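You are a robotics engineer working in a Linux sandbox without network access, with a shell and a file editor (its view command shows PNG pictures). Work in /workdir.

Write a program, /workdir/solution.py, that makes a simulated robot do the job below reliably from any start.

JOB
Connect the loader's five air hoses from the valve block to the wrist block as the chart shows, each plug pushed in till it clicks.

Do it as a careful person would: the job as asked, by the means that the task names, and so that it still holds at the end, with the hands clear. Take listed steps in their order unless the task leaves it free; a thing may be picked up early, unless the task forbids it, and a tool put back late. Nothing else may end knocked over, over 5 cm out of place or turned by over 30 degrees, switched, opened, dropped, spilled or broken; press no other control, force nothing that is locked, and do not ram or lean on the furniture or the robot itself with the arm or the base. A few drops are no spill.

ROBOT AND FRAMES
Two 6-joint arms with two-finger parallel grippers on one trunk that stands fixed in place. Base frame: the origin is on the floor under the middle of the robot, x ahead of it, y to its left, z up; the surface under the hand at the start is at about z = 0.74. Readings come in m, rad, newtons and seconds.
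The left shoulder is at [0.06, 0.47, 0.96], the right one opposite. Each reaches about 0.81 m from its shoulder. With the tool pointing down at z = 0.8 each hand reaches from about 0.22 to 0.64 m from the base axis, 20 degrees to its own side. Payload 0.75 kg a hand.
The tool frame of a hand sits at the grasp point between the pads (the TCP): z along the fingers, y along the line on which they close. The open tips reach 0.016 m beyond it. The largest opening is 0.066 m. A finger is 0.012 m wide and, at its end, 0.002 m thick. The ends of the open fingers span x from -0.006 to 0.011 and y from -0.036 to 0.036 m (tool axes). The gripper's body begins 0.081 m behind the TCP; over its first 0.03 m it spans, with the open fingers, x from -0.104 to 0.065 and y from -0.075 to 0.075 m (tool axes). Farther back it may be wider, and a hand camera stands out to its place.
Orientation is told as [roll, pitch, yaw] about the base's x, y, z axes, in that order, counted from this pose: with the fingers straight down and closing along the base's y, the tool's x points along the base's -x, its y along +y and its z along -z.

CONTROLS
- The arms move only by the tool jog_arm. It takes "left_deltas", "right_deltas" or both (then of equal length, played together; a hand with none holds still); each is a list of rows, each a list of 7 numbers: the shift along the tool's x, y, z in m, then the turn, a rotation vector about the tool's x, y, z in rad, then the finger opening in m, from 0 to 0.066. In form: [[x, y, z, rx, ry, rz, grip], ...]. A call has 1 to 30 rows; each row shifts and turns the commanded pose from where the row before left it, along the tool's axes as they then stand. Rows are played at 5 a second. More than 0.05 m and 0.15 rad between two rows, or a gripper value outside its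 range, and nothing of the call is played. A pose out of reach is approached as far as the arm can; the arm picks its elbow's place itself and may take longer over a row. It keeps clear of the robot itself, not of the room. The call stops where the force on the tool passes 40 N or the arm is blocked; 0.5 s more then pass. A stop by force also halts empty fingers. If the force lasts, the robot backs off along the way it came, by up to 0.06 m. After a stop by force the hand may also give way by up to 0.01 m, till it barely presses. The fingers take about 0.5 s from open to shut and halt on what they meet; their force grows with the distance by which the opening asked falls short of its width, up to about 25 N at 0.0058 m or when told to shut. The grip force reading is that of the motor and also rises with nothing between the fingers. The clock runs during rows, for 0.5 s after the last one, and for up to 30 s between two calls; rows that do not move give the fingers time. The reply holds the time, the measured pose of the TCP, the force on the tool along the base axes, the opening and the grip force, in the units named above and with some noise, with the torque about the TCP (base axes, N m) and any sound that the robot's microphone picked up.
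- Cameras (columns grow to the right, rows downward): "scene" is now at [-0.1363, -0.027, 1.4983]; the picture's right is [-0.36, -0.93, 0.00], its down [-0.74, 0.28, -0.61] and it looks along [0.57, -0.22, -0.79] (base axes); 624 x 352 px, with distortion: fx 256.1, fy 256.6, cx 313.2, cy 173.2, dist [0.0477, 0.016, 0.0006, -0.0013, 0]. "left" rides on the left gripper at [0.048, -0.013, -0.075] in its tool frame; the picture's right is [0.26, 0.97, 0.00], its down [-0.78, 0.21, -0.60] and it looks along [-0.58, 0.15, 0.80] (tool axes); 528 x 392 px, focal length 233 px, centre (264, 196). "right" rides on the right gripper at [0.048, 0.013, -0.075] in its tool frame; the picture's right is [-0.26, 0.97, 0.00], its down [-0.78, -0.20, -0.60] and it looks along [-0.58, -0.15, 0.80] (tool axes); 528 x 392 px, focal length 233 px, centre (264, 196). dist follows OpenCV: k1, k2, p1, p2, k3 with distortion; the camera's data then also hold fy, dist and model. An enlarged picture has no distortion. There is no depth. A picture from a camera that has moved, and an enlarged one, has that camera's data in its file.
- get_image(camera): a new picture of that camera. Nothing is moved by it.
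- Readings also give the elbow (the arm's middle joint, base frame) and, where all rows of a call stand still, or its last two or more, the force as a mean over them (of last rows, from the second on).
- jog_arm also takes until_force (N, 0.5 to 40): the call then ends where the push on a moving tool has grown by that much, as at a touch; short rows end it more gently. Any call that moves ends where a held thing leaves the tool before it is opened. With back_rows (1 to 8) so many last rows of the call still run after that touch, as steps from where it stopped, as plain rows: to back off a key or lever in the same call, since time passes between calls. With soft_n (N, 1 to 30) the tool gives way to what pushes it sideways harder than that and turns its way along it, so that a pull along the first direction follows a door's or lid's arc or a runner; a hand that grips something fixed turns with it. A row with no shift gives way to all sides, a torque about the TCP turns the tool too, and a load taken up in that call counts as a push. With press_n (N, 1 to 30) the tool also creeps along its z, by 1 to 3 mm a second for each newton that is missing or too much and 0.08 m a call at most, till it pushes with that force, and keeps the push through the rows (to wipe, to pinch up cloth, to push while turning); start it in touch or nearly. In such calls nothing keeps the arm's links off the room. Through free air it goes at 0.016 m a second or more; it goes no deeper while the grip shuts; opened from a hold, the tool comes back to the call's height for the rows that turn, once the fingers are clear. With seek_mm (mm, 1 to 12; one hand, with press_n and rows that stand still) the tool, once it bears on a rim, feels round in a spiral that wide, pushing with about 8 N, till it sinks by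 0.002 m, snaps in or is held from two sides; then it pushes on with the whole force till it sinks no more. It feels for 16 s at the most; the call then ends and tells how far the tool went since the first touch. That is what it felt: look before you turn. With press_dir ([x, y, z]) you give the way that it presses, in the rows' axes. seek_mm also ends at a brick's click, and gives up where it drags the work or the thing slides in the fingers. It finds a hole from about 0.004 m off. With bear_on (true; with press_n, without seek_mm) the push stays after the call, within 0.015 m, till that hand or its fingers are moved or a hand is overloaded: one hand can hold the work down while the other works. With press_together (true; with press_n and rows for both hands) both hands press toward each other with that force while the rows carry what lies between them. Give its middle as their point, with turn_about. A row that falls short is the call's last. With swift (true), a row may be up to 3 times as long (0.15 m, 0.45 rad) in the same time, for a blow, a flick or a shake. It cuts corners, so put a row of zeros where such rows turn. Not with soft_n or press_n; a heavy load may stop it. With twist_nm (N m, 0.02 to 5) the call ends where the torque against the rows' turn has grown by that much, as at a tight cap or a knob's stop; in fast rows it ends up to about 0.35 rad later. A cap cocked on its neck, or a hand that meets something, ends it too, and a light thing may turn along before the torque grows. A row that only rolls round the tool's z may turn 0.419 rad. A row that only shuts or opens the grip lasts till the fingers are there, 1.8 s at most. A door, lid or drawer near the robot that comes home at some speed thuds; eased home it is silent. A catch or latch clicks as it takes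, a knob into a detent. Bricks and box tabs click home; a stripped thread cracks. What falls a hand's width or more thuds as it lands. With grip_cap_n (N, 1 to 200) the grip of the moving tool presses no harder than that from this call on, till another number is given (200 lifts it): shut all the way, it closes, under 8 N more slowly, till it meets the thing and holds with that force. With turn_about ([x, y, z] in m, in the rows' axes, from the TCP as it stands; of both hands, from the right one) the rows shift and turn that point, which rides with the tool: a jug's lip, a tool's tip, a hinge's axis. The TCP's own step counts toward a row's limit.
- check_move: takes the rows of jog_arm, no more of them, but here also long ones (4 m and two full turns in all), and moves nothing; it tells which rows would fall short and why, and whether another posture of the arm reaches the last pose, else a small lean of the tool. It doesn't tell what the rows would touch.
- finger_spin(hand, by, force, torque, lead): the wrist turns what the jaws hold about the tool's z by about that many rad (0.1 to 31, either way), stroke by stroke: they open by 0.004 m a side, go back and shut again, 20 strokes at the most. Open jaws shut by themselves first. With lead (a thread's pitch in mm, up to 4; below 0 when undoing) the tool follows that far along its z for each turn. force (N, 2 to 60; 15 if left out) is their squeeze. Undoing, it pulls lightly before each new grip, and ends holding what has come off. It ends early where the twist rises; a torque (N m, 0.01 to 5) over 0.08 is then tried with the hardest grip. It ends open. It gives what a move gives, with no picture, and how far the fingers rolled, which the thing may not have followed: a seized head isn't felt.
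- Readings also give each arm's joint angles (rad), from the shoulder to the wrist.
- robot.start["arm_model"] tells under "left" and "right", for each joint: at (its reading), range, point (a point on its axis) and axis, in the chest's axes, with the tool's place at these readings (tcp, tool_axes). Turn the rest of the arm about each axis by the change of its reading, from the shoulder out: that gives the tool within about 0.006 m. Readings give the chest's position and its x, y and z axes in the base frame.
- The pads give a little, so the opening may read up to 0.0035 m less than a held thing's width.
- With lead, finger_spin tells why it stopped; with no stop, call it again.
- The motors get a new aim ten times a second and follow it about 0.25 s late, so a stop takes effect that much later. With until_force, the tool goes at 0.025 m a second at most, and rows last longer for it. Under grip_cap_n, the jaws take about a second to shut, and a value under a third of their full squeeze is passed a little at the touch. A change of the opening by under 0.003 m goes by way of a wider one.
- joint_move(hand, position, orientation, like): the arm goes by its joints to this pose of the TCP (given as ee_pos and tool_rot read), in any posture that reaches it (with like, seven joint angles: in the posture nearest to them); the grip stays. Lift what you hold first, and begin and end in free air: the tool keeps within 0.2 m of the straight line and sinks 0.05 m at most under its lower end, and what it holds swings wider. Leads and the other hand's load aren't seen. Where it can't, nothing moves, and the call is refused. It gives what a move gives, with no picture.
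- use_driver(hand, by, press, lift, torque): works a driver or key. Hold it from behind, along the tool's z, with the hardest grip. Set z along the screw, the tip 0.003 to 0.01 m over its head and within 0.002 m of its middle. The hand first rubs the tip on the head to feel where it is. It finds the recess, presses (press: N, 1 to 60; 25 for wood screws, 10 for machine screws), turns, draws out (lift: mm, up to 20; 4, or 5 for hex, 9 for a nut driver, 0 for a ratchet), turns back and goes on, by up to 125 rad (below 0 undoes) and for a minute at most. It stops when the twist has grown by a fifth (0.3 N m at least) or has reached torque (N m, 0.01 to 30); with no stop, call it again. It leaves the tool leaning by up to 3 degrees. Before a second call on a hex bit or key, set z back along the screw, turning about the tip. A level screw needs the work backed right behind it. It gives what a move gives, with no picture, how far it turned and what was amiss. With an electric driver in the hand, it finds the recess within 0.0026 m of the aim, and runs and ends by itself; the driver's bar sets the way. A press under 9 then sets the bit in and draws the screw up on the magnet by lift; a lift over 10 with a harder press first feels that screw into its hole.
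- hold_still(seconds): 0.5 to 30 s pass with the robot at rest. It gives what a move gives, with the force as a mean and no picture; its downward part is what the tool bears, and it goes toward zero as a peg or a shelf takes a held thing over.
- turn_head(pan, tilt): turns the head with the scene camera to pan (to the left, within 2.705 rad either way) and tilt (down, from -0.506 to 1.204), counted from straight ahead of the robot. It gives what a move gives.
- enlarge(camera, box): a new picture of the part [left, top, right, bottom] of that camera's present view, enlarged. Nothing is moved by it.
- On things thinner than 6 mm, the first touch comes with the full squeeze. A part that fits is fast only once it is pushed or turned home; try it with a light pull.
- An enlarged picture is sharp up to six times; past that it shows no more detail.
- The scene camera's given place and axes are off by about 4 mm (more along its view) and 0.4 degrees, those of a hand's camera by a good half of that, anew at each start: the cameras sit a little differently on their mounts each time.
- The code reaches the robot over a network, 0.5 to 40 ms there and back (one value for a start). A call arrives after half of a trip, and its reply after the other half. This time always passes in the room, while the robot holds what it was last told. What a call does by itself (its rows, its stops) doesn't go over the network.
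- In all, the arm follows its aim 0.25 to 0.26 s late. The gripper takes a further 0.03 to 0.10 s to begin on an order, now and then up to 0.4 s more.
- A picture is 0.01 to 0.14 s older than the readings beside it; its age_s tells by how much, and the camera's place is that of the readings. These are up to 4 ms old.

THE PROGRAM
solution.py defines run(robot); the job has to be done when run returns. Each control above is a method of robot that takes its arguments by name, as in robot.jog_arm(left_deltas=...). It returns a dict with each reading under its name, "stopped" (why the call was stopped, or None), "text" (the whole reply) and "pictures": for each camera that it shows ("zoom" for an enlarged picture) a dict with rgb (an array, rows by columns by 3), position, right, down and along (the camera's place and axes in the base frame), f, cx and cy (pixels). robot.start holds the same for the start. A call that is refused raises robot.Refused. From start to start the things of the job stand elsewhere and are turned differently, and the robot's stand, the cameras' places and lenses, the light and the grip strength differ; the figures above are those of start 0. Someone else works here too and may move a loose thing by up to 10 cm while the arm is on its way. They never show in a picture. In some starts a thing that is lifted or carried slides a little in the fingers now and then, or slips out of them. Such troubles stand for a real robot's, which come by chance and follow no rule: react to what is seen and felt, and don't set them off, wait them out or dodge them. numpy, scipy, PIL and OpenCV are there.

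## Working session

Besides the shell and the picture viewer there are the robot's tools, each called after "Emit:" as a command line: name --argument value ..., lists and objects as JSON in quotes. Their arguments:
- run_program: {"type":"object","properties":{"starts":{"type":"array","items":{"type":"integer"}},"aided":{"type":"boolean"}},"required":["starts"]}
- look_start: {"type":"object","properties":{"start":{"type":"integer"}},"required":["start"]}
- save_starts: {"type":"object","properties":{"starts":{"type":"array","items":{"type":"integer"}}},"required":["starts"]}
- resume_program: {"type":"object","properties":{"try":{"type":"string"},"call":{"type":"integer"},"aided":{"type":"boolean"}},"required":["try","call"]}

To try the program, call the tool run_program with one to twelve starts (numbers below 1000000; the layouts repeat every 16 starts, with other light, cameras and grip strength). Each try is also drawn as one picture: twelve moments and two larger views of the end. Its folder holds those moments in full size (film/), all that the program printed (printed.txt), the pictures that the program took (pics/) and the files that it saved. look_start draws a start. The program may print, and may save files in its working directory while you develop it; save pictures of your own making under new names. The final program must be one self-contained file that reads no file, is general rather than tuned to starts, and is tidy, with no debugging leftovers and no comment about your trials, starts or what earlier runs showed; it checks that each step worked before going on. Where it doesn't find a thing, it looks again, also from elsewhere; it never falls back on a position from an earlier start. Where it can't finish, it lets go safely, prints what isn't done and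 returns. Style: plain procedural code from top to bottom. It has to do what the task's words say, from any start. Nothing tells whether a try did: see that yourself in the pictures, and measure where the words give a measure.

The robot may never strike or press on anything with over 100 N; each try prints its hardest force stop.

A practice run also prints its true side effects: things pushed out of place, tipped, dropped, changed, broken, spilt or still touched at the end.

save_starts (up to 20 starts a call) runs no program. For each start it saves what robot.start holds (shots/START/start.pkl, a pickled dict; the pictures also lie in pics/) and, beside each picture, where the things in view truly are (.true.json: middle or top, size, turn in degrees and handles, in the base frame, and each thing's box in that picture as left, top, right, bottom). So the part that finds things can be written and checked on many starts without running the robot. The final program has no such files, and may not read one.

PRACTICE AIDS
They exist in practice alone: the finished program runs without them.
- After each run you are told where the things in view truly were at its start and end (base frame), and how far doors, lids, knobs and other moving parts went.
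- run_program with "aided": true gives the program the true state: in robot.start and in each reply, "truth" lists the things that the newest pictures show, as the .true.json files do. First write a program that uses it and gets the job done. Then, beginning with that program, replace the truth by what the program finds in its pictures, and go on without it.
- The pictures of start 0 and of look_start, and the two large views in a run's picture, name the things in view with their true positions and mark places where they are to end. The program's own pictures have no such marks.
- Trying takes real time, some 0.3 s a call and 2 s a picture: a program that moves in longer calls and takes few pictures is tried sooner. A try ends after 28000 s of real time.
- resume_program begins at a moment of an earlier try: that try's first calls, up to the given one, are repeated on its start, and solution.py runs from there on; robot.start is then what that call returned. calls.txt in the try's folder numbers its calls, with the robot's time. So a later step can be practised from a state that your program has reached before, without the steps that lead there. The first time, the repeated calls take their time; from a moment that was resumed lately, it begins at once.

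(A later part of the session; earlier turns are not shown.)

Emit:
run_program --starts '[2012,2013,2014,2015,2016,2017,2018,2019,2020,2021,2022,2024]'

```text
start 2012: the program ran to its end; ended at 551 s after 529 calls; force stops 0; side effects: none; picture: runs/039_start2012/film.png
truly, at the start (base frame, m): green air hose middle [0.387, -0.136, 0.746]; green hose plug middle [0.459, 0.082, 0.748], turned -114.0 degrees; green hose plug middle [0.333, -0.36, 0.748], turned 151.0 degrees; blue air hose middle [0.244, -0.013, 0.744]; blue hose plug middle [0.221, 0.217, 0.748], turned 98.0 degrees; blue hose plug middle [0.266, -0.243, 0.748], turned 100.0 degrees; white air hose middle [0.321, -0.01, 0.744]; white hose plug middle [0.318, 0.221, 0.748], turned 88.0 degrees; white hose plug middle [0.323, -0.241, 0.748], turned 99.0 degrees; red air hose middle [0.352, 0.053, 0.744]; red hose plug middle [0.36, 0.283, 0.748], turned 63.0 degrees; red hose plug middle [0.309, -0.173, 0.748], turned -106.0 degrees; yellow air hose middle [0.423, -0.055, 0.744]; yellow hose plug middle [0.448, 0.173, 0.748], turned 167.0 degrees; yellow hose plug middle [0.396, -0.283, 0.748], turned 147.0 degrees; new cartridge middle [0.385, -0.45, 0.77], turned 90.0 degrees
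truly, at the end (base frame, m): green air hose middle [0.421, -0.078, 0.763]; green hose plug middle [0.504, 0.086, 0.785], turned 90.0 degrees; green hose plug middle [0.504, -0.238, 0.784], turned 100.0 degrees; blue air hose middle [0.415, 0.056, 0.773]; blue hose plug middle [0.504, 0.218, 0.784], turned -86.0 degrees; blue hose plug middle [0.504, -0.106, 0.784], turned -92.0 degrees; white air hose middle [0.391, -0.055, 0.762]; white hose plug middle [0.504, 0.042, 0.785], turned -73.0 degrees; white hose plug middle [0.504, -0.15, 0.785], turned 128.0 degrees; red air hose middle [0.396, 0.057, 0.761]; red hose plug middle [0.504, 0.174, 0.785], turned 81.0 degrees; red hose plug middle [0.504, -0.062, 0.785], turned 96.0 degrees; yellow air hose middle [0.425, -0.034, 0.763]; yellow hose plug middle [0.503, 0.13, 0.785], turned 93.0 degrees; yellow hose plug middle [0.504, -0.193, 0.785], turned 94.0 degrees; clamp nut middle [0.415, -0.59, 0.87], turned -90.0 degrees

start 2013: the program ran to its end; ended at 610 s after 668 calls; force stops 0; side effects: none; picture: runs/039_start2013/film.png
truly, at the start (base frame, m): blue air hose middle [0.261, -0.047, 0.744]; blue hose plug middle [0.252, 0.184, 0.748], turned 94.0 degrees; blue hose plug middle [0.269, -0.278, 0.748], turned 97.0 degrees; white air hose middle [0.317, -0.103, 0.744]; white hose plug middle [0.305, 0.128, 0.748], turned 72.0 degrees; white hose plug middle [0.329, -0.334, 0.748], turned 109.0 degrees; red air hose middle [0.436, -0.156, 0.743]; red hose plug middle [0.451, 0.075, 0.748], turned 30.0 degrees; red hose plug middle [0.42, -0.386, 0.748], turned 123.0 degrees; yellow air hose middle [0.349, -0.036, 0.743]; yellow hose plug middle [0.309, 0.192, 0.748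], turned 65.0 degrees; yellow hose plug middle [0.389, -0.263, 0.748], turned 150.0 degrees; new cartridge middle [0.385, -0.5, 0.77], turned 90.0 degrees; hose chart middle [0.716, -0.013, 0.873], turned -90.0 degrees
truly, at the end (base frame, m): green air hose middle [0.415, -0.125, 0.776]; green hose plug middle [0.504, 0.036, 0.785], turned -90.0 degrees; green hose plug middle [0.504, -0.288, 0.785], turned -89.0 degrees; blue air hose middle [0.415, 0.005, 0.773]; blue hose plug middle [0.504, 0.168, 0.784], turned -85.0 degrees; blue hose plug middle [0.504, -0.156, 0.785], turned 90.0 degrees; white air hose middle [0.391, -0.105, 0.763]; white hose plug middle [0.504, -0.008, 0.785], turned -91.0 degrees; white hose plug middle [0.504, -0.2, 0.785], turned 98.0 degrees; red air hose middle [0.397, 0.006, 0.76]; red hose plug middle [0.504, 0.124, 0.785], turned 88.0 degrees; red hose plug middle [0.504, -0.112, 0.785], turned -86.0 degrees; yellow air hose middle [0.417, -0.082, 0.768]; yellow hose plug middle [0.504, 0.08, 0.785], turned -70.0 degrees; yellow hose plug middle [0.504, -0.244, 0.785], turned 101.0 degrees; clamp nut middle [0.415, -0.64, 0.87], turned -90.0 degrees

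start 2014: the program ran to its end; ended at 530 s after 532 calls; force stops 0; side effects: none; picture: runs/039_start2014/film.png
truly, at the start (base frame, m): green air hose middle [0.244, -0.059, 0.744]; green hose plug middle [0.252, 0.172, 0.748], turned 67.0 degrees; green hose plug middle [0.237, -0.29, 0.748], turned 104.0 degrees; blue air hose middle [0.286, -0.084, 0.744]; blue hose plug middle [0.288, 0.147, 0.748], turned 92.0 degrees; blue hose plug middle [0.285, -0.315, 0.748], turned 94.0 degrees; white air hose middle [0.33, -0.06, 0.744]; white hose plug middle [0.33, 0.171, 0.748], turned 62.0 degrees; white hose plug middle [0.33, -0.291, 0.748], turned 110.0 degrees; red air hose middle [0.445, -0.16, 0.743]; red hose plug middle [0.458, 0.071, 0.748], turned 39.0 degrees; red hose plug middle [0.437, -0.391, 0.748], turned 94.0 degrees; yellow air hose middle [0.471, -0.057, 0.744]; yellow hose plug middle [0.469, 0.174, 0.748], turned 99.0 degrees; yellow hose plug middle [0.467, -0.288, 0.748], turned 100.0 degrees
truly, at the end (base frame, m): green air hose middle [0.415, -0.126, 0.775]; green hose plug middle [0.504, 0.036, 0.785], turned -90.0 degrees; green hose plug middle [0.504, -0.288, 0.785], turned -94.0 degrees; blue air hose middle [0.416, 0.006, 0.773]; blue hose plug middle [0.504, 0.168, 0.785], turned -87.0 degrees; blue hose plug middle [0.504, -0.156, 0.785], turned 113.0 degrees; white air hose middle [0.39, -0.103, 0.763]; white hose plug middle [0.504, -0.008, 0.785], turned -89.0 degrees; white hose plug middle [0.504, -0.2, 0.785], turned -90.0 degrees; red air hose middle [0.397, 0.006, 0.761]; red hose plug middle [0.504, 0.124, 0.785], turned 89.0 degrees; red hose plug middle [0.504, -0.112, 0.785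], turned 122.0 degrees; yellow air hose middle [0.418, -0.082, 0.766]; yellow hose plug middle [0.504, 0.08, 0.785], turned 87.0 degrees; yellow hose plug middle [0.504, -0.244, 0.785], turned 92.0 degrees; clamp nut middle [0.415, -0.64, 0.87], turned -90.0 degrees

start 2015: the program ran to its end; ended at 534 s after 532 calls; force stops 0; side effects: none; picture: runs/039_start2015/film.png
truly, at the start (base frame, m): green air hose middle [0.223, -0.065, 0.744]; green hose plug middle [0.231, 0.166, 0.748], turned 67.0 degrees; green hose plug middle [0.215, -0.296, 0.748], turned 104.0 degrees; blue air hose middle [0.275, -0.092, 0.744]; blue hose plug middle [0.275, 0.139, 0.748], turned 92.0 degrees; blue hose plug middle [0.274, -0.323, 0.748], turned 95.0 degrees; white air hose middle [0.323, -0.048, 0.744]; white hose plug middle [0.313, 0.182, 0.748], turned 71.0 degrees; white hose plug middle [0.333, -0.279, 0.748], turned 109.0 degrees; red air hose middle [0.462, -0.121, 0.743]; red hose plug middle [0.469, 0.11, 0.748], turned 33.0 degrees; red hose plug middle [0.455, -0.351, 0.748], turned 125.0 degrees; yellow air hose middle [0.415, -0.097, 0.743]; yellow hose plug middle [0.411, 0.134, 0.748], turned 56.0 degrees; yellow hose plug middle [0.419, -0.328, 0.748], turned 141.0 degrees; new cartridge middle [0.385, -0.5, 0.77], turned 90.0 degrees
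truly, at the end (base frame, m): green air hose middle [0.416, -0.126, 0.776]; green hose plug middle [0.504, 0.036, 0.785], turned -91.0 degrees; green hose plug middle [0.504, -0.288, 0.785], turned -90.0 degrees; blue air hose middle [0.416, 0.006, 0.773]; blue hose plug middle [0.504, 0.168, 0.785], turned -87.0 degrees; blue hose plug middle [0.504, -0.156, 0.785], turned 98.0 degrees; white air hose middle [0.39, -0.106, 0.763]; white hose plug middle [0.504, -0.008, 0.785], turned -88.0 degrees; white hose plug middle [0.504, -0.2, 0.785], turned 96.0 degrees; red air hose middle [0.409, -0.005, 0.763]; red hose plug middle [0.504, 0.124, 0.785], turned 89.0 degrees; red hose plug middle [0.504, -0.112, 0.785], turned 91.0 degrees; yellow air hose middle [0.417, -0.078, 0.763]; yellow hose plug middle [0.504, 0.08, 0.785], turned -89.0 degrees; yellow hose plug middle [0.504, -0.244, 0.784], turned -96.0 degrees; clamp nut middle [0.415, -0.64, 0.87], turned -90.0 degrees

start 2016: the program ran to its end; ended at 561 s after 541 calls; force stops 0; side effects: none; picture: runs/039_start2016/film.png
truly, at the start (base frame, m): green air hose middle [0.325, -0.167, 0.744]; green hose plug middle [0.371, 0.058, 0.748], turned 50.0 degrees; green hose plug middle [0.315, -0.397, 0.748], turned 116.0 degrees; blue air hose middle [0.239, -0.004, 0.744]; blue hose plug middle [0.282, -0.231, 0.748], turned 21.0 degrees; white air hose middle [0.28, -0.101, 0.75]; white hose plug middle [0.307, 0.124, 0.748], turned 165.0 degrees; white hose plug middle [0.323, -0.323, 0.748], turned 21.0 degrees; red air hose middle [0.421, -0.021, 0.745]; red hose plug middle [0.478, 0.203, 0.748], turned 27.0 degrees; red hose plug middle [0.361, -0.243, 0.748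], turned 106.0 degrees; yellow air hose middle [0.435, -0.074, 0.743]; yellow hose plug middle [0.403, 0.154, 0.748], turned 53.0 degrees; yellow hose plug middle [0.443, -0.3, 0.748], turned 36.0 degrees; new cartridge middle [0.385, -0.5, 0.77], turned 90.0 degrees
truly, at the end (base frame, m): green air hose middle [0.415, -0.125, 0.771]; green hose plug middle [0.504, 0.036, 0.785], turned 89.0 degrees; green hose plug middle [0.504, -0.288, 0.785], turned 91.0 degrees; blue air hose middle [0.415, 0.005, 0.776]; blue hose plug middle [0.504, 0.168, 0.785], turned -89.0 degrees; blue hose plug middle [0.504, -0.156, 0.785], turned 153.0 degrees; white air hose middle [0.404, -0.123, 0.769]; white hose plug middle [0.504, -0.008, 0.785], turned 90.0 degrees; white hose plug middle [0.504, -0.2, 0.784], turned 89.0 degrees; red air hose middle [0.399, 0.006, 0.762]; red hose plug middle [0.504, 0.124, 0.785], turned 88.0 degrees; red hose plug middle [0.504, -0.112, 0.785], turned -91.0 degrees; yellow air hose middle [0.417, -0.083, 0.767]; yellow hose plug middle [0.504, 0.08, 0.785], turned 48.0 degrees; yellow hose plug middle [0.504, -0.244, 0.785], turned 90.0 degrees; clamp nut middle [0.415, -0.64, 0.87], turned -90.0 degrees

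start 2017: the program ran to its end; ended at 703 s after 703 calls; force stops 0; side effects: none; picture: runs/039_start2017/film.png
truly, at the start (base frame, m): green air hose middle [0.219, -0.062, 0.744]; green hose plug middle [0.228, -0.293, 0.748], turned 109.0 degrees; blue air hose middle [0.293, -0.007, 0.744]; blue hose plug middle [0.292, 0.224, 0.748], turned 92.0 degrees; blue hose plug middle [0.294, -0.238, 0.748], turned 95.0 degrees; white air hose middle [0.334, -0.042, 0.744]; white hose plug middle [0.331, 0.189, 0.748], turned 69.0 degrees; white hose plug middle [0.337, -0.273, 0.748], turned 107.0 degrees; red air hose middle [0.428, -0.172, 0.743]; red hose plug middle [0.431, 0.058, 0.748], turned 73.0 degrees; red hose plug middle [0.403, -0.402, 0.748], turned 99.0 degrees; yellow air hose middle [0.467, -0.035, 0.743]; yellow hose plug middle [0.456, 0.196, 0.748], turned 81.0 degrees; yellow hose plug middle [0.477, -0.266, 0.748], turned 163.0 degrees
truly, at the end (base frame, m): green air hose middle [0.415, -0.125, 0.774]; green hose plug middle [0.504, 0.036, 0.785], turned -89.0 degrees; green hose plug middle [0.504, -0.288, 0.784], turned -92.0 degrees; blue air hose middle [0.415, 0.005, 0.776]; blue hose plug middle [0.504, 0.168, 0.785], turned -77.0 degrees; blue hose plug middle [0.504, -0.156, 0.785], turned 91.0 degrees; white air hose middle [0.39, -0.105, 0.764]; white hose plug middle [0.504, -0.008, 0.785], turned -90.0 degrees; white hose plug middle [0.504, -0.2, 0.785], turned -92.0 degrees; red air hose middle [0.402, -0.014, 0.761]; red hose plug middle [0.504, 0.124, 0.785], turned -88.0 degrees; red hose plug middle [0.504, -0.112, 0.785], turned 119.0 degrees; yellow air hose middle [0.434, -0.067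, 0.761]; yellow hose plug middle [0.504, 0.08, 0.785], turned 90.0 degrees; yellow hose plug middle [0.504, -0.244, 0.785], turned -91.0 degrees; clamp nut middle [0.415, -0.64, 0.87], turned -90.0 degrees

start 2018: the program ran to its end; ended at 547 s after 547 calls; force stops 0; side effects: none; picture: runs/039_start2018/film.png
truly, at the start (base frame, m): green air hose middle [0.225, -0.178, 0.744]; green hose plug middle [0.241, 0.052, 0.748], turned 65.0 degrees; blue air hose middle [0.285, -0.165, 0.744]; blue hose plug middle [0.284, 0.066, 0.748], turned 93.0 degrees; blue hose plug middle [0.286, -0.396, 0.748], turned 95.0 degrees; white air hose middle [0.33, -0.16, 0.744]; white hose plug middle [0.33, 0.071, 0.748], turned 62.0 degrees; white hose plug middle [0.33, -0.391, 0.748], turned 110.0 degrees; red air hose middle [0.368, -0.181, 0.743]; red hose plug middle [0.363, 0.05, 0.748], turned 35.0 degrees; red hose plug middle [0.372, -0.412, 0.748], turned 128.0 degrees; yellow air hose middle [0.454, -0.246, 0.743]; yellow hose plug middle [0.448, -0.015, 0.748], turned 56.0 degrees; yellow hose plug middle [0.459, -0.477, 0.748], turned 141.0 degrees; new cartridge middle [0.385, -0.6, 0.77], turned 90.0 degrees; clamp nut middle [0.415, -0.74, 0.87], turned -90.0 degrees
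truly, at the end (base frame, m): green air hose middle [0.416, -0.226, 0.775]; green hose plug middle [0.504, -0.064, 0.785], turned -91.0 degrees; green hose plug middle [0.504, -0.388, 0.785], turned -90.0 degrees; blue air hose middle [0.416, -0.094, 0.772]; blue hose plug middle [0.504, 0.068, 0.785], turned -43.0 degrees; blue hose plug middle [0.504, -0.256, 0.784], turned 100.0 degrees; white air hose middle [0.391, -0.205, 0.762]; white hose plug middle [0.504, -0.108, 0.785], turned -77.0 degrees; white hose plug middle [0.504, -0.3, 0.785], turned 92.0 degrees; red air hose middle [0.396, -0.096, 0.761]; red hose plug middle [0.504, 0.024, 0.784], turned -75.0 degrees; red hose plug middle [0.504, -0.212, 0.785], turned 97.0 degrees; yellow air hose middle [0.419, -0.183, 0.766]; yellow hose plug middle [0.504, -0.02, 0.784], turned 79.0 degrees; yellow hose plug middle [0.504, -0.344, 0.785], turned 90.0 degrees; new cartridge middle [0.385, -0.6, 0.77], turned 90.0 degrees

start 2019: the program ran to its end; ended at 543 s after 524 calls; force stops 0; side effects: none; picture: runs/039_start2019/film.png
truly, at the start (base frame, m): green air hose middle [0.316, -0.146, 0.744]; green hose plug middle [0.297, 0.083, 0.748], turned 62.0 degrees; green hose plug middle [0.352, -0.374, 0.748], turned 100.0 degrees; blue air hose middle [0.251, -0.014, 0.744]; blue hose plug middle [0.235, 0.216, 0.748], turned 88.0 degrees; blue hose plug middle [0.271, -0.244, 0.748], turned 103.0 degrees; white air hose middle [0.32, -0.056, 0.745]; white hose plug middle [0.304, 0.173, 0.748], turned 121.0 degrees; white hose plug middle [0.303, -0.286, 0.748], turned -99.0 degrees; red air hose middle [0.407, -0.013, 0.743]; red hose plug middle [0.355, 0.212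, 0.748], turned 65.0 degrees; red hose plug middle [0.436, -0.241, 0.748], turned 88.0 degrees; yellow air hose middle [0.459, -0.126, 0.743]; yellow hose plug middle [0.421, 0.101, 0.748], turned 31.0 degrees; yellow hose plug middle [0.49, -0.355, 0.748], turned 159.0 degrees; new cartridge middle [0.385, -0.5, 0.77], turned 90.0 degrees
truly, at the end (base frame, m): green air hose middle [0.417, -0.126, 0.77]; green hose plug middle [0.504, 0.036, 0.785], turned -89.0 degrees; green hose plug middle [0.504, -0.288, 0.785], turned 101.0 degrees; blue air hose middle [0.415, 0.005, 0.777]; blue hose plug middle [0.504, 0.168, 0.785], turned -92.0 degrees; blue hose plug middle [0.504, -0.156, 0.785], turned 98.0 degrees; white air hose middle [0.39, -0.103, 0.765]; white hose plug middle [0.504, -0.008, 0.785], turned -90.0 degrees; white hose plug middle [0.504, -0.2, 0.785], turned -90.0 degrees; red air hose middle [0.397, 0.005, 0.761]; red hose plug middle [0.504, 0.124, 0.785], turned -89.0 degrees; red hose plug middle [0.504, -0.112, 0.785], turned 90.0 degrees; yellow air hose middle [0.419, -0.083, 0.764]; yellow hose plug middle [0.504, 0.08, 0.785], turned -35.0 degrees; yellow hose plug middle [0.504, -0.244, 0.785], turned 91.0 degrees; clamp nut middle [0.415, -0.64, 0.87], turned -90.0 degrees

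start 2020: the program ran to its end; ended at 549 s after 536 calls; force stops 0; side effects: none; picture: runs/039_start2020/film.png
truly, at the start (base frame, m): green air hose middle [0.331, -0.178, 0.743]; green hose plug middle [0.265, 0.043, 0.748], turned 52.0 degrees; green hose plug middle [0.394, -0.399, 0.748], turned 29.0 degrees; blue air hose middle [0.247, -0.016, 0.744]; blue hose plug middle [0.224, 0.214, 0.748], turned 94.0 degrees; blue hose plug middle [0.27, -0.246, 0.748], turned 102.0 degrees; white air hose middle [0.31, -0.014, 0.744]; white hose plug middle [0.284, 0.215, 0.748], turned 59.0 degrees; white hose plug middle [0.31, -0.243, 0.748], turned -100.0 degrees; red air hose middle [0.358, -0.09, 0.744]; red hose plug middle [0.359, 0.141, 0.748], turned 68.0 degrees; red hose plug middle [0.344, -0.32, 0.748], turned -98.0 degrees; yellow air hose middle [0.453, -0.099, 0.743]; yellow hose plug middle [0.47, 0.132, 0.748], turned 51.0 degrees; yellow hose plug middle [0.436, -0.329, 0.748], turned 136.0 degrees; new cartridge middle [0.385, -0.5, 0.77], turned 90.0 degrees
truly, at the end (base frame, m): green air hose middle [0.415, -0.129, 0.771]; green hose plug middle [0.504, 0.036, 0.785], turned -88.0 degrees; green hose plug middle [0.504, -0.288, 0.785], turned 90.0 degrees; blue air hose middle [0.415, 0.008, 0.777]; blue hose plug middle [0.504, 0.168, 0.785], turned -89.0 degrees; blue hose plug middle [0.504, -0.156, 0.785], turned -90.0 degrees; white air hose middle [0.391, -0.105, 0.763]; white hose plug middle [0.504, -0.007, 0.785], turned -94.0 degrees; white hose plug middle [0.504, -0.2, 0.785], turned 90.0 degrees; red air hose middle [0.407, -0.012, 0.766]; red hose plug middle [0.504, 0.124, 0.785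], turned -90.0 degrees; red hose plug middle [0.504, -0.112, 0.785], turned 87.0 degrees; yellow air hose middle [0.418, -0.082, 0.766]; yellow hose plug middle [0.504, 0.08, 0.785], turned 89.0 degrees; yellow hose plug middle [0.504, -0.244, 0.785], turned 91.0 degrees; clamp nut middle [0.415, -0.64, 0.87], turned -90.0 degrees

start 2021: the program ran to its end; ended at 652 s after 632 calls; force stops 0; side effects: none; picture: runs/039_start2021/film.png
truly, at the start (base frame, m): green air hose middle [0.263, -0.087, 0.744]; green hose plug middle [0.226, 0.141, 0.748], turned 96.0 degrees; green hose plug middle [0.301, -0.315, 0.748], turned 98.0 degrees; blue air hose middle [0.278, 0.031, 0.744]; blue hose plug middle [0.282, 0.262, 0.748], turned 73.0 degrees; blue hose plug middle [0.27, -0.2, 0.748], turned -94.0 degrees; white air hose middle [0.394, -0.088, 0.746]; white hose plug middle [0.333, 0.135, 0.748], turned 15.0 degrees; white hose plug middle [0.431, -0.315, 0.748], turned -175.0 degrees; red air hose middle [0.367, -0.086, 0.743]; red hose plug middle [0.39, 0.143, 0.748], turned 28.0 degrees; red hose plug middle [0.369, -0.314, 0.748], turned -178.0 degrees; yellow air hose middle [0.451, 0.034, 0.743]; yellow hose plug middle [0.453, 0.265, 0.748], turned 51.0 degrees; yellow hose plug middle [0.448, -0.197, 0.748], turned 141.0 degrees
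truly, at the end (base frame, m): green air hose middle [0.414, -0.074, 0.774]; green hose plug middle [0.504, 0.085, 0.785], turned -88.0 degrees; green hose plug middle [0.504, -0.237, 0.785], turned 90.0 degrees; blue air hose middle [0.417, 0.064, 0.77]; blue hose plug middle [0.504, 0.218, 0.785], turned 8.0 degrees; blue hose plug middle [0.504, -0.106, 0.784], turned -89.0 degrees; white air hose middle [0.391, -0.05, 0.762]; white hose plug middle [0.504, 0.042, 0.784], turned -87.0 degrees; white hose plug middle [0.504, -0.15, 0.785], turned -90.0 degrees; red air hose middle [0.395, 0.06, 0.767]; red hose plug middle [0.504, 0.174, 0.785], turned 89.0 degrees; red hose plug middle [0.504, -0.062, 0.785], turned 88.0 degrees; yellow air hose middle [0.419, -0.032, 0.763]; yellow hose plug middle [0.504, 0.13, 0.785], turned 89.0 degrees; yellow hose plug middle [0.504, -0.194, 0.784], turned 91.0 degrees; clamp nut middle [0.415, -0.59, 0.87], turned -90.0 degrees

start 2022: the program ran to its end; ended at 559 s after 572 calls; force stops 0; side effects: none; picture: runs/039_start2022/film.png
truly, at the start (base frame, m): green air hose middle [0.222, -0.057, 0.744]; green hose plug middle [0.231, 0.173, 0.748], turned 84.0 degrees; green hose plug middle [0.214, -0.288, 0.748], turned 118.0 degrees; blue air hose middle [0.273, -0.01, 0.744]; blue hose plug middle [0.274, 0.22, 0.748], turned 95.0 degrees; blue hose plug middle [0.228, -0.234, 0.748], turned 0.0 degrees; white air hose middle [0.302, -0.1, 0.744]; white hose plug middle [0.308, 0.131, 0.748], turned 72.0 degrees; white hose plug middle [0.293, -0.331, 0.748], turned 126.0 degrees; red air hose middle [0.482, -0.181, 0.743]; red hose plug middle [0.478, 0.05, 0.748], turned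 35.0 degrees; red hose plug middle [0.486, -0.412, 0.748], turned 128.0 degrees; yellow air hose middle [0.404, -0.002, 0.743]; yellow hose plug middle [0.405, 0.229, 0.748], turned 54.0 degrees; yellow hose plug middle [0.402, -0.233, 0.748], turned 140.0 degrees; new cartridge middle [0.385, -0.5, 0.77], turned 90.0 degrees
truly, at the end (base frame, m): green air hose middle [0.416, -0.125, 0.776]; green hose plug middle [0.504, 0.036, 0.785], turned -89.0 degrees; green hose plug middle [0.504, -0.288, 0.785], turned -90.0 degrees; blue air hose middle [0.416, 0.007, 0.774]; blue hose plug middle [0.504, 0.168, 0.785], turned 90.0 degrees; blue hose plug middle [0.504, -0.156, 0.785], turned -92.0 degrees; white air hose middle [0.391, -0.104, 0.763]; white hose plug middle [0.504, -0.008, 0.785], turned -88.0 degrees; white hose plug middle [0.504, -0.2, 0.785], turned 91.0 degrees; red air hose middle [0.397, 0.007, 0.761]; red hose plug middle [0.504, 0.124, 0.785], turned 91.0 degrees; red hose plug middle [0.504, -0.112, 0.785], turned 93.0 degrees; yellow air hose middle [0.417, -0.082, 0.769]; yellow hose plug middle [0.504, 0.08, 0.785], turned 86.0 degrees; yellow hose plug middle [0.504, -0.244, 0.785], turned 92.0 degrees; clamp nut middle [0.415, -0.64, 0.87], turned -90.0 degrees

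start 2024: the program ran to its end; ended at 656 s after 679 calls; force stops 0; side effects: none; picture: runs/039_start2024/film.png
truly, at the start (base frame, m): green air hose middle [0.217, -0.212, 0.744]; green hose plug middle [0.22, 0.016, 0.748], turned 1.0 degrees; green hose plug middle [0.228, -0.44, 0.748], turned -11.0 degrees; blue air hose middle [0.24, -0.126, 0.745]; blue hose plug middle [0.283, 0.101, 0.748], turned 33.0 degrees; white air hose middle [0.325, -0.188, 0.744]; white hose plug middle [0.322, 0.043, 0.748], turned 69.0 degrees; white hose plug middle [0.328, -0.419, 0.748], turned 107.0 degrees; red air hose middle [0.375, -0.162, 0.743]; red hose plug middle [0.374, 0.069, 0.748], turned 34.0 degrees; red hose plug middle [0.375, -0.393, 0.748], turned 127.0 degrees; yellow air hose middle [0.457, -0.116, 0.743]; yellow hose plug middle [0.478, 0.114, 0.748], turned 50.0 degrees; yellow hose plug middle [0.436, -0.346, 0.748], turned 135.0 degrees; new cartridge middle [0.385, -0.6, 0.77], turned 90.0 degrees
truly, at the end (base frame, m): green air hose middle [0.416, -0.227, 0.774]; green hose plug middle [0.504, -0.064, 0.785], turned -88.0 degrees; green hose plug middle [0.504, -0.388, 0.785], turned 94.0 degrees; blue air hose middle [0.415, -0.095, 0.774]; blue hose plug middle [0.504, 0.068, 0.785], turned -89.0 degrees; blue hose plug middle [0.504, -0.256, 0.785], turned -90.0 degrees; white air hose middle [0.391, -0.206, 0.761]; white hose plug middle [0.504, -0.108, 0.785], turned -87.0 degrees; white hose plug middle [0.504, -0.3, 0.785], turned 95.0 degrees; red air hose middle [0.397, -0.094, 0.762]; red hose plug middle [0.503, 0.024, 0.785], turned -91.0 degrees; red hose plug middle [0.504, -0.212,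 0.785], turned 91.0 degrees; yellow air hose middle [0.419, -0.182, 0.765]; yellow hose plug middle [0.504, -0.02, 0.785], turned 89.0 degrees; yellow hose plug middle [0.504, -0.344, 0.785], turned 93.0 degrees; new cartridge middle [0.385, -0.6, 0.77], turned 90.0 degrees
```

```bash
cd /workdir; for d in runs/039_*; do echo "$d: printed=[$(cat $d/printed.txt | tr '\n' '|' | cut -c1-300)]"; done; ls runs/039_start2012 | head; head -30 runs/039_start2012/calls.txt; cat tmp/R.py
```

```text
runs/039_start2012: printed=[]
runs/039_start2013: printed=[]
runs/039_start2014: printed=[]
runs/039_start2015: printed=[]
runs/039_start2016: printed=[]
runs/039_start2017: printed=[]
runs/039_start2018: printed=[]
runs/039_start2019: printed=[]
runs/039_start2020: printed=[]
runs/039_start2021: printed=[]
runs/039_start2022: printed=[]
runs/039_start2024: printed=[]
calls.txt
film
film.png
pics
printed.txt
solution.py
1 2.2 s jog_arm
2 4.5 s jog_arm
3 5.8 s turn_head
4 5.8 s get_image
5 5.9 s enlarge
6 8.0 s enlarge
7 8.2 s enlarge
8 8.4 s enlarge
9 11.5 s jog_arm
10 11.6 s get_image
11 12.7 s jog_arm
12 15.1 s jog_arm
13 17.8 s jog_arm
14 17.9 s get_image
15 19.0 s jog_arm
16 21.6 s jog_arm
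17 21.6 s enlarge
18 21.6 s enlarge
19 21.7 s enlarge
20 21.7 s enlarge
21 23.4 s check_move
22 26.1 s jog_arm
23 27.3 s jog_arm
24 27.3 s enlarge
25 28.2 s check_move
26 29.6 s jog_arm
27 29.7 s enlarge
28 31.5 s jog_arm
29 32.4 s jog_arm
30 33.2 s jog_arm
# replay port readings from a final-build try's pictures: python3 R.py RUN
from L import *
import json,os
def pics(run):
    out=[]
    for j in sorted(glob.glob(f'/workdir/runs/{run}/pics/*.json'),key=lambda p:int(os.path.basename(p).split('_')[0])):
        if 'true' in j: continue
        d=json.load(open(j)); d={k:np.array(v) if isinstance(v,list) else v for k,v in d.items()}
        d['file']=j[:-5]+'.png'; d['n']=int(os.path.basename(j).split('_')[0]); d['kind']=os.path.basename(j).split('_')[1][:-5]; out.append(d)
    return [p for p in out if p['n']>0]
def ld(p): return {**p,'rgb':cv2.imread(p['file'])[...,::-1].copy()}
class Fake:
    def __init__(s,ps): s.ps=list(ps)
    def turn_head(s,**k): pass
    def get_image(s,camera): return {'pictures':{camera:ld(s.ps.pop(0))}}
    def enlarge(s,**k): return {'pictures':{'zoom':ld(s.ps.pop(0))}}
def replay(run):
    ps=pics(run); cell=survey(Fake(ps))
    calls=[l.split() for l in open(f'/workdir/runs/{run}/calls.txt')]
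    pc=[c for c in calls if c[3] in('get_image','enlarge')]
    assert len(pc)==len(ps),(len(pc),len(ps))
    for p,c in zip(ps,pc): p['call']=int(c[0]); p['t']=float(c[1])
    z=[p for p in ps[5:] if p['kind']=='zoom' and p['position'][2]>1.3 and p['f']>1200]
    return ps,cell,z
if __name__=='__main__':
    ps,cell,z=replay(sys.argv[1])
    for a,b in zip(z[::2],z[1::2]):
        plugs_in_ports(Fake([a,b]),cell); print(a['call'],a['n'],a['t'],N[-1][1])
```

View /workdir/runs/039_start2012/film.png

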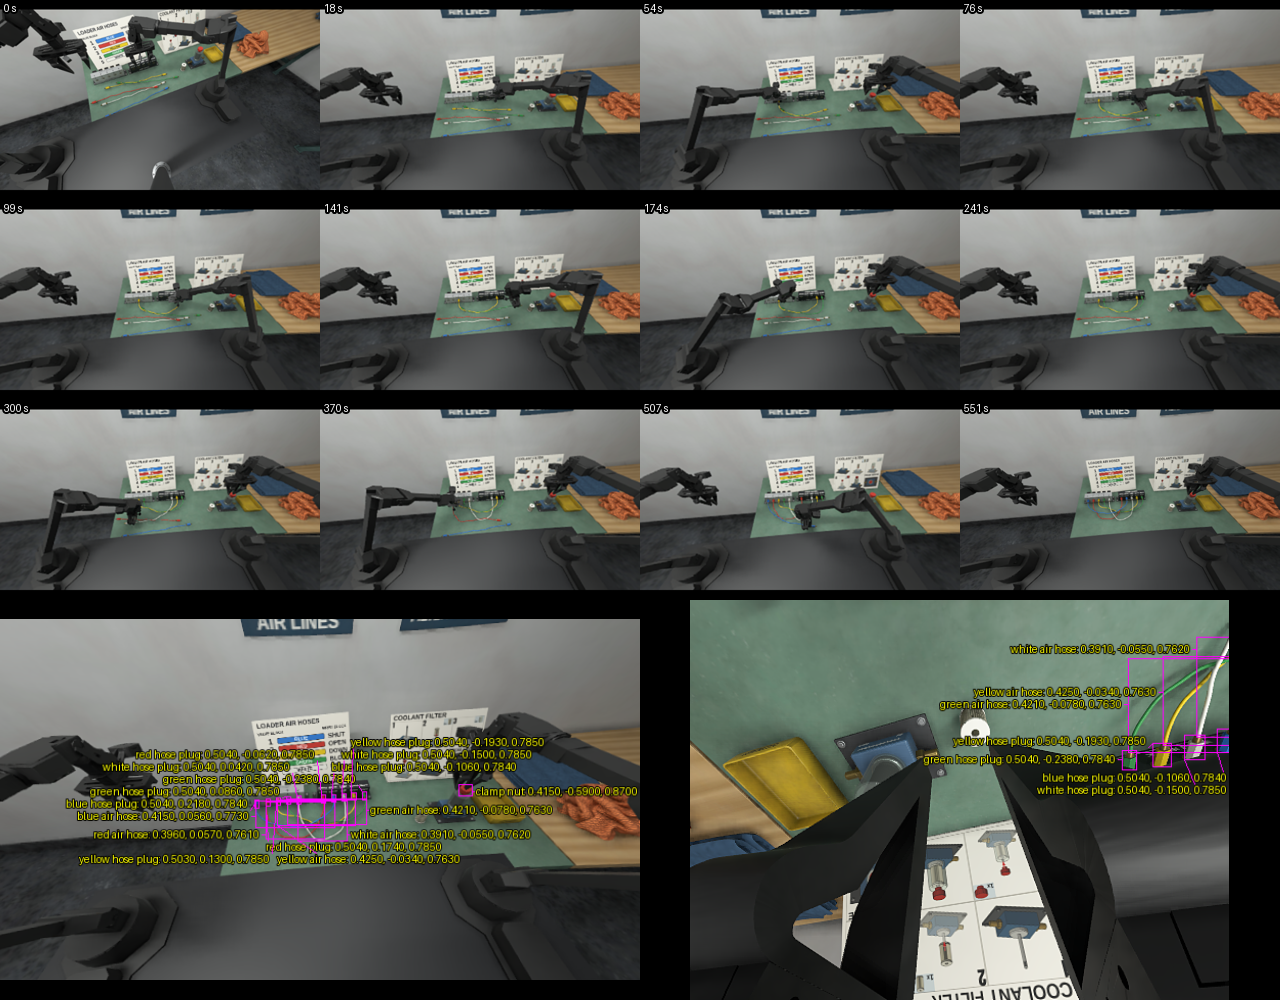

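```bash
cd /workdir/tmp && cat R3.py; cat L.py | head -30; for s in 2012 2013 2017 2021 2024; do echo == $s; python3 R.py 039_start$s 2>&1 | cut -c1-260; done
```

```text
# pictures of a final-build try by call number: python3 R3.py RUN call...
from R import *
run=sys.argv[1]; ps,cell,z=replay(run)
if len(sys.argv)==4 and sys.argv[2]=='list':
    a,b=map(int,sys.argv[3].split('-')); print(' '.join(f"{p['call']}:{'S' if p['position'][2]>1.3 else 'H'}{int(p['f'])}" for p in ps if a<=p['call']<=b)); sys.exit()
ims=[]
for c in map(int,sys.argv[2:]):
    p=min(ps,key=lambda p:abs(p['call']-c)); im=cv2.imread(p['file']); cv2.putText(im,str(p['call']),(3,14),0,0.5,(255,0,255),1); ims.append(im)
mont(ims,'/workdir/tmp/a.png',3)
import sys,pickle,glob,time,numpy as np,cv2,types
sys.path.insert(0,'/workdir/tmp'); from mont import mont
np.set_printoptions(precision=3,suppress=True,linewidth=200)
N=[]
def note(*a): N.append(a)
def note_state(*a): pass
def note_stop(*a): pass
exec(''.join(open(f'/workdir/src/{p}.py').read() for p in ('p1_vision','p2_plugs','p3_motion','p4_job')))
def load(run): return pickle.load(open(f'/workdir/runs/{run}/log.pkl','rb'))
def view(run,log,n): return {**log[n-1][2]['view'],'rgb':cv2.imread(f'/workdir/runs/{run}/v{n:04d}.png')[...,::-1].copy()}
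def tables(run,log):
    import re
    N=[int(m) for m in re.findall(r'^\[(\d+)\] plugs',open(f'/workdir/runs/{run}/notes.txt').read(),re.M)]
    return sorted({n-1 for n in N if all(log[j][0]=='enlarge' and log[j][1]['camera']=='scene' for j in (n-1,n-2))})
def top(run,log,i,x=(0.17,0.57),y=(-0.52,0.36),res=0.0012):
    o=np.array([x[1],y[1],LYING_Z])
    im=np.max([rectify(view(run,log,j),o,np.array([0,-1.,0]),np.array([-1.,0,0]),int((y[1]-y[0])/res),int((x[1]-x[0])/res),res) for j in (i,i+1)],0)[...,::-1].astype(np.uint8).copy()
    cv2.putText(im,f'{run} {i}',(3,14),0,0.45,(255,0,255),1); return im
if __name__=='__main__':
    run=sys.argv[1]; log=load(run)
    if len(sys.argv)==2: mont([top(run,log,i,res=0.0014) for i in tables(run,log)],'/workdir/tmp/a.png',3)
    else: mont([f'/workdir/runs/{run}/v{int(n):04d}.png' for n in sys.argv[2:]],'/workdir/tmp/a.png',3)
== 2012
17 20 21.6 
64 76 70.8 y0 0.8
113 133 120.9 y0 0.7 y1 0.6
160 186 169.6 y0 0.7 y1 0.6 g1 0.8
225 257 239.9 y0 -0.9 g0 -0.6 y1 0.2 g1 0.7
274 310 291.3 y0 -0.9 g0 -0.6 y1 0.2 g1 0.7 w1 0.4
321 360 342.7 y0 -0.8 g0 -0.6 w0 0.0 y1 0.3 g1 0.7 w1 0.3
368 410 391.9 r0 0.2 y0 -0.8 g0 -0.6 w0 0.1 y1 0.3 g1 0.7 w1 0.4
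416 460 445.5 r0 0.2 y0 -0.9 g0 -0.7 w0 0.1 r1 0.3 y1 0.2 g1 0.7 w1 0.3
478 524 496.4 b0 0.8 r0 0.2 y0 -0.8 g0 -0.6 w0 0.1 r1 0.4 y1 0.2 g1 0.7 w1 0.3
526 574 548.4 b0 0.5 r0 0.1 y0 -0.8 g0 -0.7 w0 0.1 b1 0.9 r1 0.3 y1 0.2 g1 0.8 w1 0.3
528 576 550.3 b0 0.5 r0 0.2 y0 -0.9 g0 -0.6 w0 0.1 b1 0.9 r1 0.3 y1 0.3 g1 0.7 w1 0.3
== 2013
17 20 20.1 
66 77 69.3 r0 0.7
113 133 117.6 r0 0.6 y0 0.0
160 186 164.3 r0 0.6 y0 -0.0 r1 -0.0
207 237 211.8 r0 0.5 y0 -0.1 r1 -0.0 y1 0.9
254 288 260.5 r0 0.5 y0 -0.2 r1 0.0 y1 1.0 w1 0.8
304 341 314.1 r0 0.5 y0 -0.1 w0 0.0 r1 0.0 y1 0.9 w1 0.7
351 391 362.6 r0 0.5 y0 -0.2 w0 0.0 b1 -0.1 r1 0.0 y1 0.9 w1 0.7
403 445 414.1 b0 1.4 r0 0.5 y0 -0.2 w0 0.0 b1 0.1 r1 0.0 y1 0.9 w1 0.7
477 522 473.0 b0 1.3 r0 0.5 y0 -0.1 g0 -0.1 w0 0.0 b1 0.1 r1 0.0 y1 0.9 w1 0.6
505 551 489.0 b0 1.3 r0 0.5 y0 -0.2 g0 -0.1 w0 0.0 b1 0.1 r1 0.0 y1 0.8 w1 0.7
539 585 504.8 b0 1.3 r0 0.5 y0 -0.2 g0 -0.1 w0 0.1 b1 0.1 r1 0.0 y1 0.9 w1 0.6
570 617 520.9 b0 1.3 r0 0.5 y0 -0.1 g0 -0.1 w0 0.1 b1 0.1 r1 0.0 y1 0.9 w1 0.6
606 654 556.2 b0 1.3 r0 0.5 y0 -0.2 g0 -0.1 w0 0.1 b1 0.1 r1 0.0 y1 0.9 w1 0.6
665 715 607.6 b0 1.2 r0 0.5 y0 -0.2 g0 -0.1 w0 0.1 b1 0.2 r1 0.0 y1 0.9 g1 0.8 w1 0.7
667 717 609.1 b0 1.2 r0 0.5 y0 -0.2 g0 -0.1 w0 0.1 b1 0.2 r1 0.0 y1 0.9 g1 0.7 w1 0.6
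== 2017
17 20 20.4 
66 79 77.5 
113 133 125.0 r1 0.5
159 185 169.3 r0 -0.3 r1 0.5
204 234 217.1 r0 -0.4 y0 -0.7 r1 0.6
249 283 268.6 r0 -0.2 y0 -0.7 r1 0.4
297 334 319.1 r0 -0.2 y0 -0.7 w0 0.2 r1 0.5
342 382 363.8 r0 -0.1 y0 -0.7 w0 0.2 r1 0.4 y1 0.2
366 407 387.4 r0 -0.2 y0 -0.7 w0 0.2 r1 0.4 y1 0.2
441 485 447.4 r0 -0.1 y0 -0.7 g0 -0.1 w0 0.3 r1 0.5 y1 0.3
487 532 494.0 r0 -0.1 y0 -0.7 g0 -0.1 w0 0.3 r1 0.4 y1 0.2 w1 0.6
536 583 536.6 r0 -0.1 y0 -0.7 g0 -0.1 w0 0.3 r1 0.4 y1 0.1 w1 0.5
582 630 583.0 b0 -0.1 r0 -0.1 y0 -0.7 g0 -0.0 w0 0.4 r1 0.5 y1 0.2 w1 0.6
628 678 627.0 b0 -0.1 r0 -0.1 y0 -0.7 g0 -0.1 w0 0.4 r1 0.4 y1 0.2 g1 0.8 w1 0.5
652 703 652.5 b0 -0.1 r0 -0.1 y0 -0.7 g0 -0.1 w0 0.4 r1 0.5 y1 0.1 g1 0.8 w1 0.5
700 752 701.2 b0 -0.2 r0 -0.1 y0 -0.7 g0 -0.1 w0 0.4 b1 0.1 r1 0.4 y1 0.2 g1 0.7 w1 0.5
702 754 702.7 b0 -0.2 r0 -0.1 y0 -0.7 g0 -0.1 w0 0.4 b1 0.1 r1 0.4 y1 0.2 g1 0.7 w1 0.5
== 2021
15 18 19.1 
61 72 67.5 y0 0.5
108 127 114.1 y0 0.4 y1 1.5
158 184 164.9 y0 0.5 y1 1.4 w1 0.2
204 234 212.9 y0 0.5 w0 1.1 y1 1.4 w1 0.2
250 284 260.2 r0 -0.7 y0 0.4 w0 0.9 y1 1.3 w1 0.2
299 336 310.7 r0 -0.7 y0 0.4 w0 0.9 r1 -0.4 y1 1.4 w1 0.2
346 386 358.6 b0 0.9 r0 -0.7 y0 0.5 w0 0.9 r1 -0.4 y1 1.3 w1 0.2
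400 442 406.4 b0 0.7 r0 -0.8 y0 0.4 g0 0.4 w0 0.8 r1 -0.3 y1 1.3 w1 0.2
447 491 453.9 b0 0.6 r0 -0.8 y0 0.3 g0 0.2 w0 0.7 r1 -0.3 y1 1.3 g1 0.3 w1 0.3
483 529 497.4 b0 -0.0 r0 -0.8 y0 0.3 g0 -0.4 w0 0.7 r1 -0.3 y1 1.3 g1 -0.5 w1 0.2
581 631 598.8 b0 0.2 r0 -0.8 y0 0.3 g0 -0.3 w0 0.8 r1 -0.3 y1 1.3 g1 0.2 w1 0.3
629 680 650.0 b0 0.2 r0 -0.8 y0 0.3 g0 -0.3 w0 0.8 b1 1.0 r1 -0.3 y1 1.3 g1 0.2 w1 0.3
631 682 651.6 b0 0.2 r0 -0.8 y0 0.3 g0 -0.3 w0 0.8 b1 1.0 r1 -0.3 y1 1.3 g1 0.3 w1 0.3
== 2024
17 20 20.7 
63 74 69.9 y0 -0.4
109 127 114.6 y0 0.1 y1 0.5
157 182 163.2 y0 0.0 r1 -0.1 y1 0.5
205 235 213.9 r0 -0.3 y0 -0.0 r1 -0.2 y1 0.4
252 285 261.2 r0 -0.3 y0 -0.0 r1 -0.1 y1 0.5 w1 1.1
298 334 308.9 r0 -0.4 y0 -0.0 w0 0.2 r1 -0.1 y1 0.5 w1 1.1
337 374 329.6 r0 -0.2 y0 0.1 w0 0.3 r1 -0.1 y1 0.5 w1 1.1
408 448 389.9 r0 -0.3 y0 0.1 g0 -0.5 w0 0.3 r1 -0.1 y1 0.4 w1 1.1
522 567 492.7 r0 -0.1 y0 0.1 g0 0.0 w0 0.3 r1 -0.1 y1 0.5 w1 1.0
571 618 543.6 b0 -0.1 r0 -0.1 y0 0.1 g0 0.1 w0 0.3 r1 -0.2 y1 0.4 w1 1.0
617 665 590.2 b0 0.2 r0 -0.0 y0 0.1 g0 0.1 w0 0.3 r1 -0.1 y1 0.4 g1 0.6 w1 1.0
676 726 653.6 b0 0.2 r0 0.1 y0 0.1 g0 0.1 w0 0.4 b1 0.5 r1 -0.1 y1 0.5 g1 0.5 w1 1.0
678 728 655.0 b0 0.2 r0 0.1 y0 0.1 g0 0.1 w0 0.3 b1 0.5 r1 -0.1 y1 0.5 g1 0.6 w1 1.0
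```

```bash
cd /workdir/tmp && python3 R3.py 039_start2024 list 298-525; python3 R3.py 039_start2021 list 447-582; python3 R3.py 039_start2013 list 477-665;  python3 R3.py 039_start2017 list 17-66; python3 R3.py 039_start2017 list 342-441; python3 R3.py 039_start2017 list 487-536;python3 R3.py 039_start2017 list 628-652
```

```text
298:S1554 299:S1561 300:S1006 301:S1018 304:H232 307:H232 319:H480 337:S1554 338:S1561 339:S1006 340:S1018 343:H232 346:H232 358:H480 371:H480 379:H691 382:H232 385:H694 389:H694 408:S1554 409:S1561 410:S1006 411:S1018 421:H480 430:H480 438:H694 441:H232 444:H694 448:H694 458:H691 462:H694 479:H694 483:H691 493:H694 497:H694 522:S1554 523:S1561 524:S1006 525:S1018
447:S1552 448:S1550 449:S1006 450:S1016 454:H480 457:H480 468:H694 483:S1552 484:S1550 485:S1006 486:S1016 490:H480 493:H480 504:H694 507:H232 510:H696 514:H694 524:H691 528:H694 538:H694 542:H694 552:H694 556:H694 581:S1552 582:S1550
477:S1534 478:S1534 479:S1009 480:S1007 482:H232 490:H480 505:S1534 506:S1534 507:S1009 508:S1007 510:H232 524:H480 539:S1534 540:S1534 541:S1009 542:S1007 544:H232 555:H480 570:S1534 571:S1534 572:S1009 573:S1007 575:H232 586:H480 588:H480 606:S1534 607:S1534 608:S1009 609:S1007 615:H480 626:H480 635:H694 638:H232 641:H696 645:H691 665:S1534
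17:S1549 18:S1551 19:S1012 20:S1010 24:H480 27:H480 35:H694 38:H232 41:H691 45:H696 66:S1549
342:S1549 343:S1551 344:S1012 345:S1010 349:H480 352:H480 361:H694 366:S1549 367:S1551 368:S1012 369:S1010 377:H232 389:H480 400:H480 411:H694 414:H232 417:H691 421:H694 441:S1549
487:S1549 488:S1551 489:S1012 490:S1010 498:H480 507:H480 515:H694 536:S1549
628:S1549 629:S1551 630:S1012 631:S1010 635:H480 638:H480 647:H691 652:S1549
```

```bash
cd /workdir/tmp && python3 R3.py 039_start2024 410 411 421 430 438 441 444 448 458 462 479 483 493 497 525 && cp a.png a1.png && python3 R3.py 039_start2021 450 454 457 468 486 490 493 504 510 514 524 528 538 542 556 && cp a.png a2.png; sed -n 440,525p ../runs/039_start2024/calls.txt | awk '{printf "%s:%s:%s ", $1,$2,substr($4,1,3)}'
```

```text
440:411.8:jog 441:411.8:get 442:413.5:jog 443:414.4:jog 444:414.4:enl 445:416.0:jog 446:417.1:jog 447:418.0:jog 448:418.1:enl 449:419.2:jog 450:419.9:jog 451:420.6:jog 452:421.4:jog 453:422.3:jog 454:423.2:jog 455:425.1:jog 456:426.1:jog 457:427.0:jog 458:427.0:enl 459:428.4:jog 460:429.4:jog 461:430.3:jog 462:430.3:enl 463:431.5:jog 464:432.3:jog 465:433.0:jog 466:433.7:jog 467:434.6:jog 468:435.6:jog 469:436.3:jog 470:437.0:jog 471:438.2:jog 472:439.1:jog 473:440.0:jog 474:440.9:jog 475:442.1:jog 476:444.0:jog 477:444.9:jog 478:446.0:jog 479:446.0:enl 480:447.7:jog 481:448.8:jog 482:449.7:jog 483:449.7:enl 484:450.9:jog 485:451.6:jog 486:452.3:jog 487:453.1:jog 488:454.0:jog 489:454.9:jog 490:456.8:jog 491:457.8:jog 492:458.7:jog 493:458.7:enl 494:460.5:jog 495:461.4:jog 496:462.3:jog 497:462.4:enl 498:463.5:jog 499:464.2:jog 500:465.0:jog 501:465.7:jog 502:466.6:jog 503:467.7:jog 504:469.6:jog 505:470.9:jog 506:474.6:jog 507:475.9:jog 508:477.0:jog 509:478.2:jog 510:479.3:jog 511:480.4:jog 512:481.6:jog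 513:482.7:jog 514:483.4:jog 515:484.1:jog 516:484.9:jog 517:485.6:jog 518:486.9:jog 519:488.4:jog 520:489.6:jog 521:492.7:jog 522:492.7:enl 523:493.3:enl 524:493.8:enl 525:493.8:enl 
```

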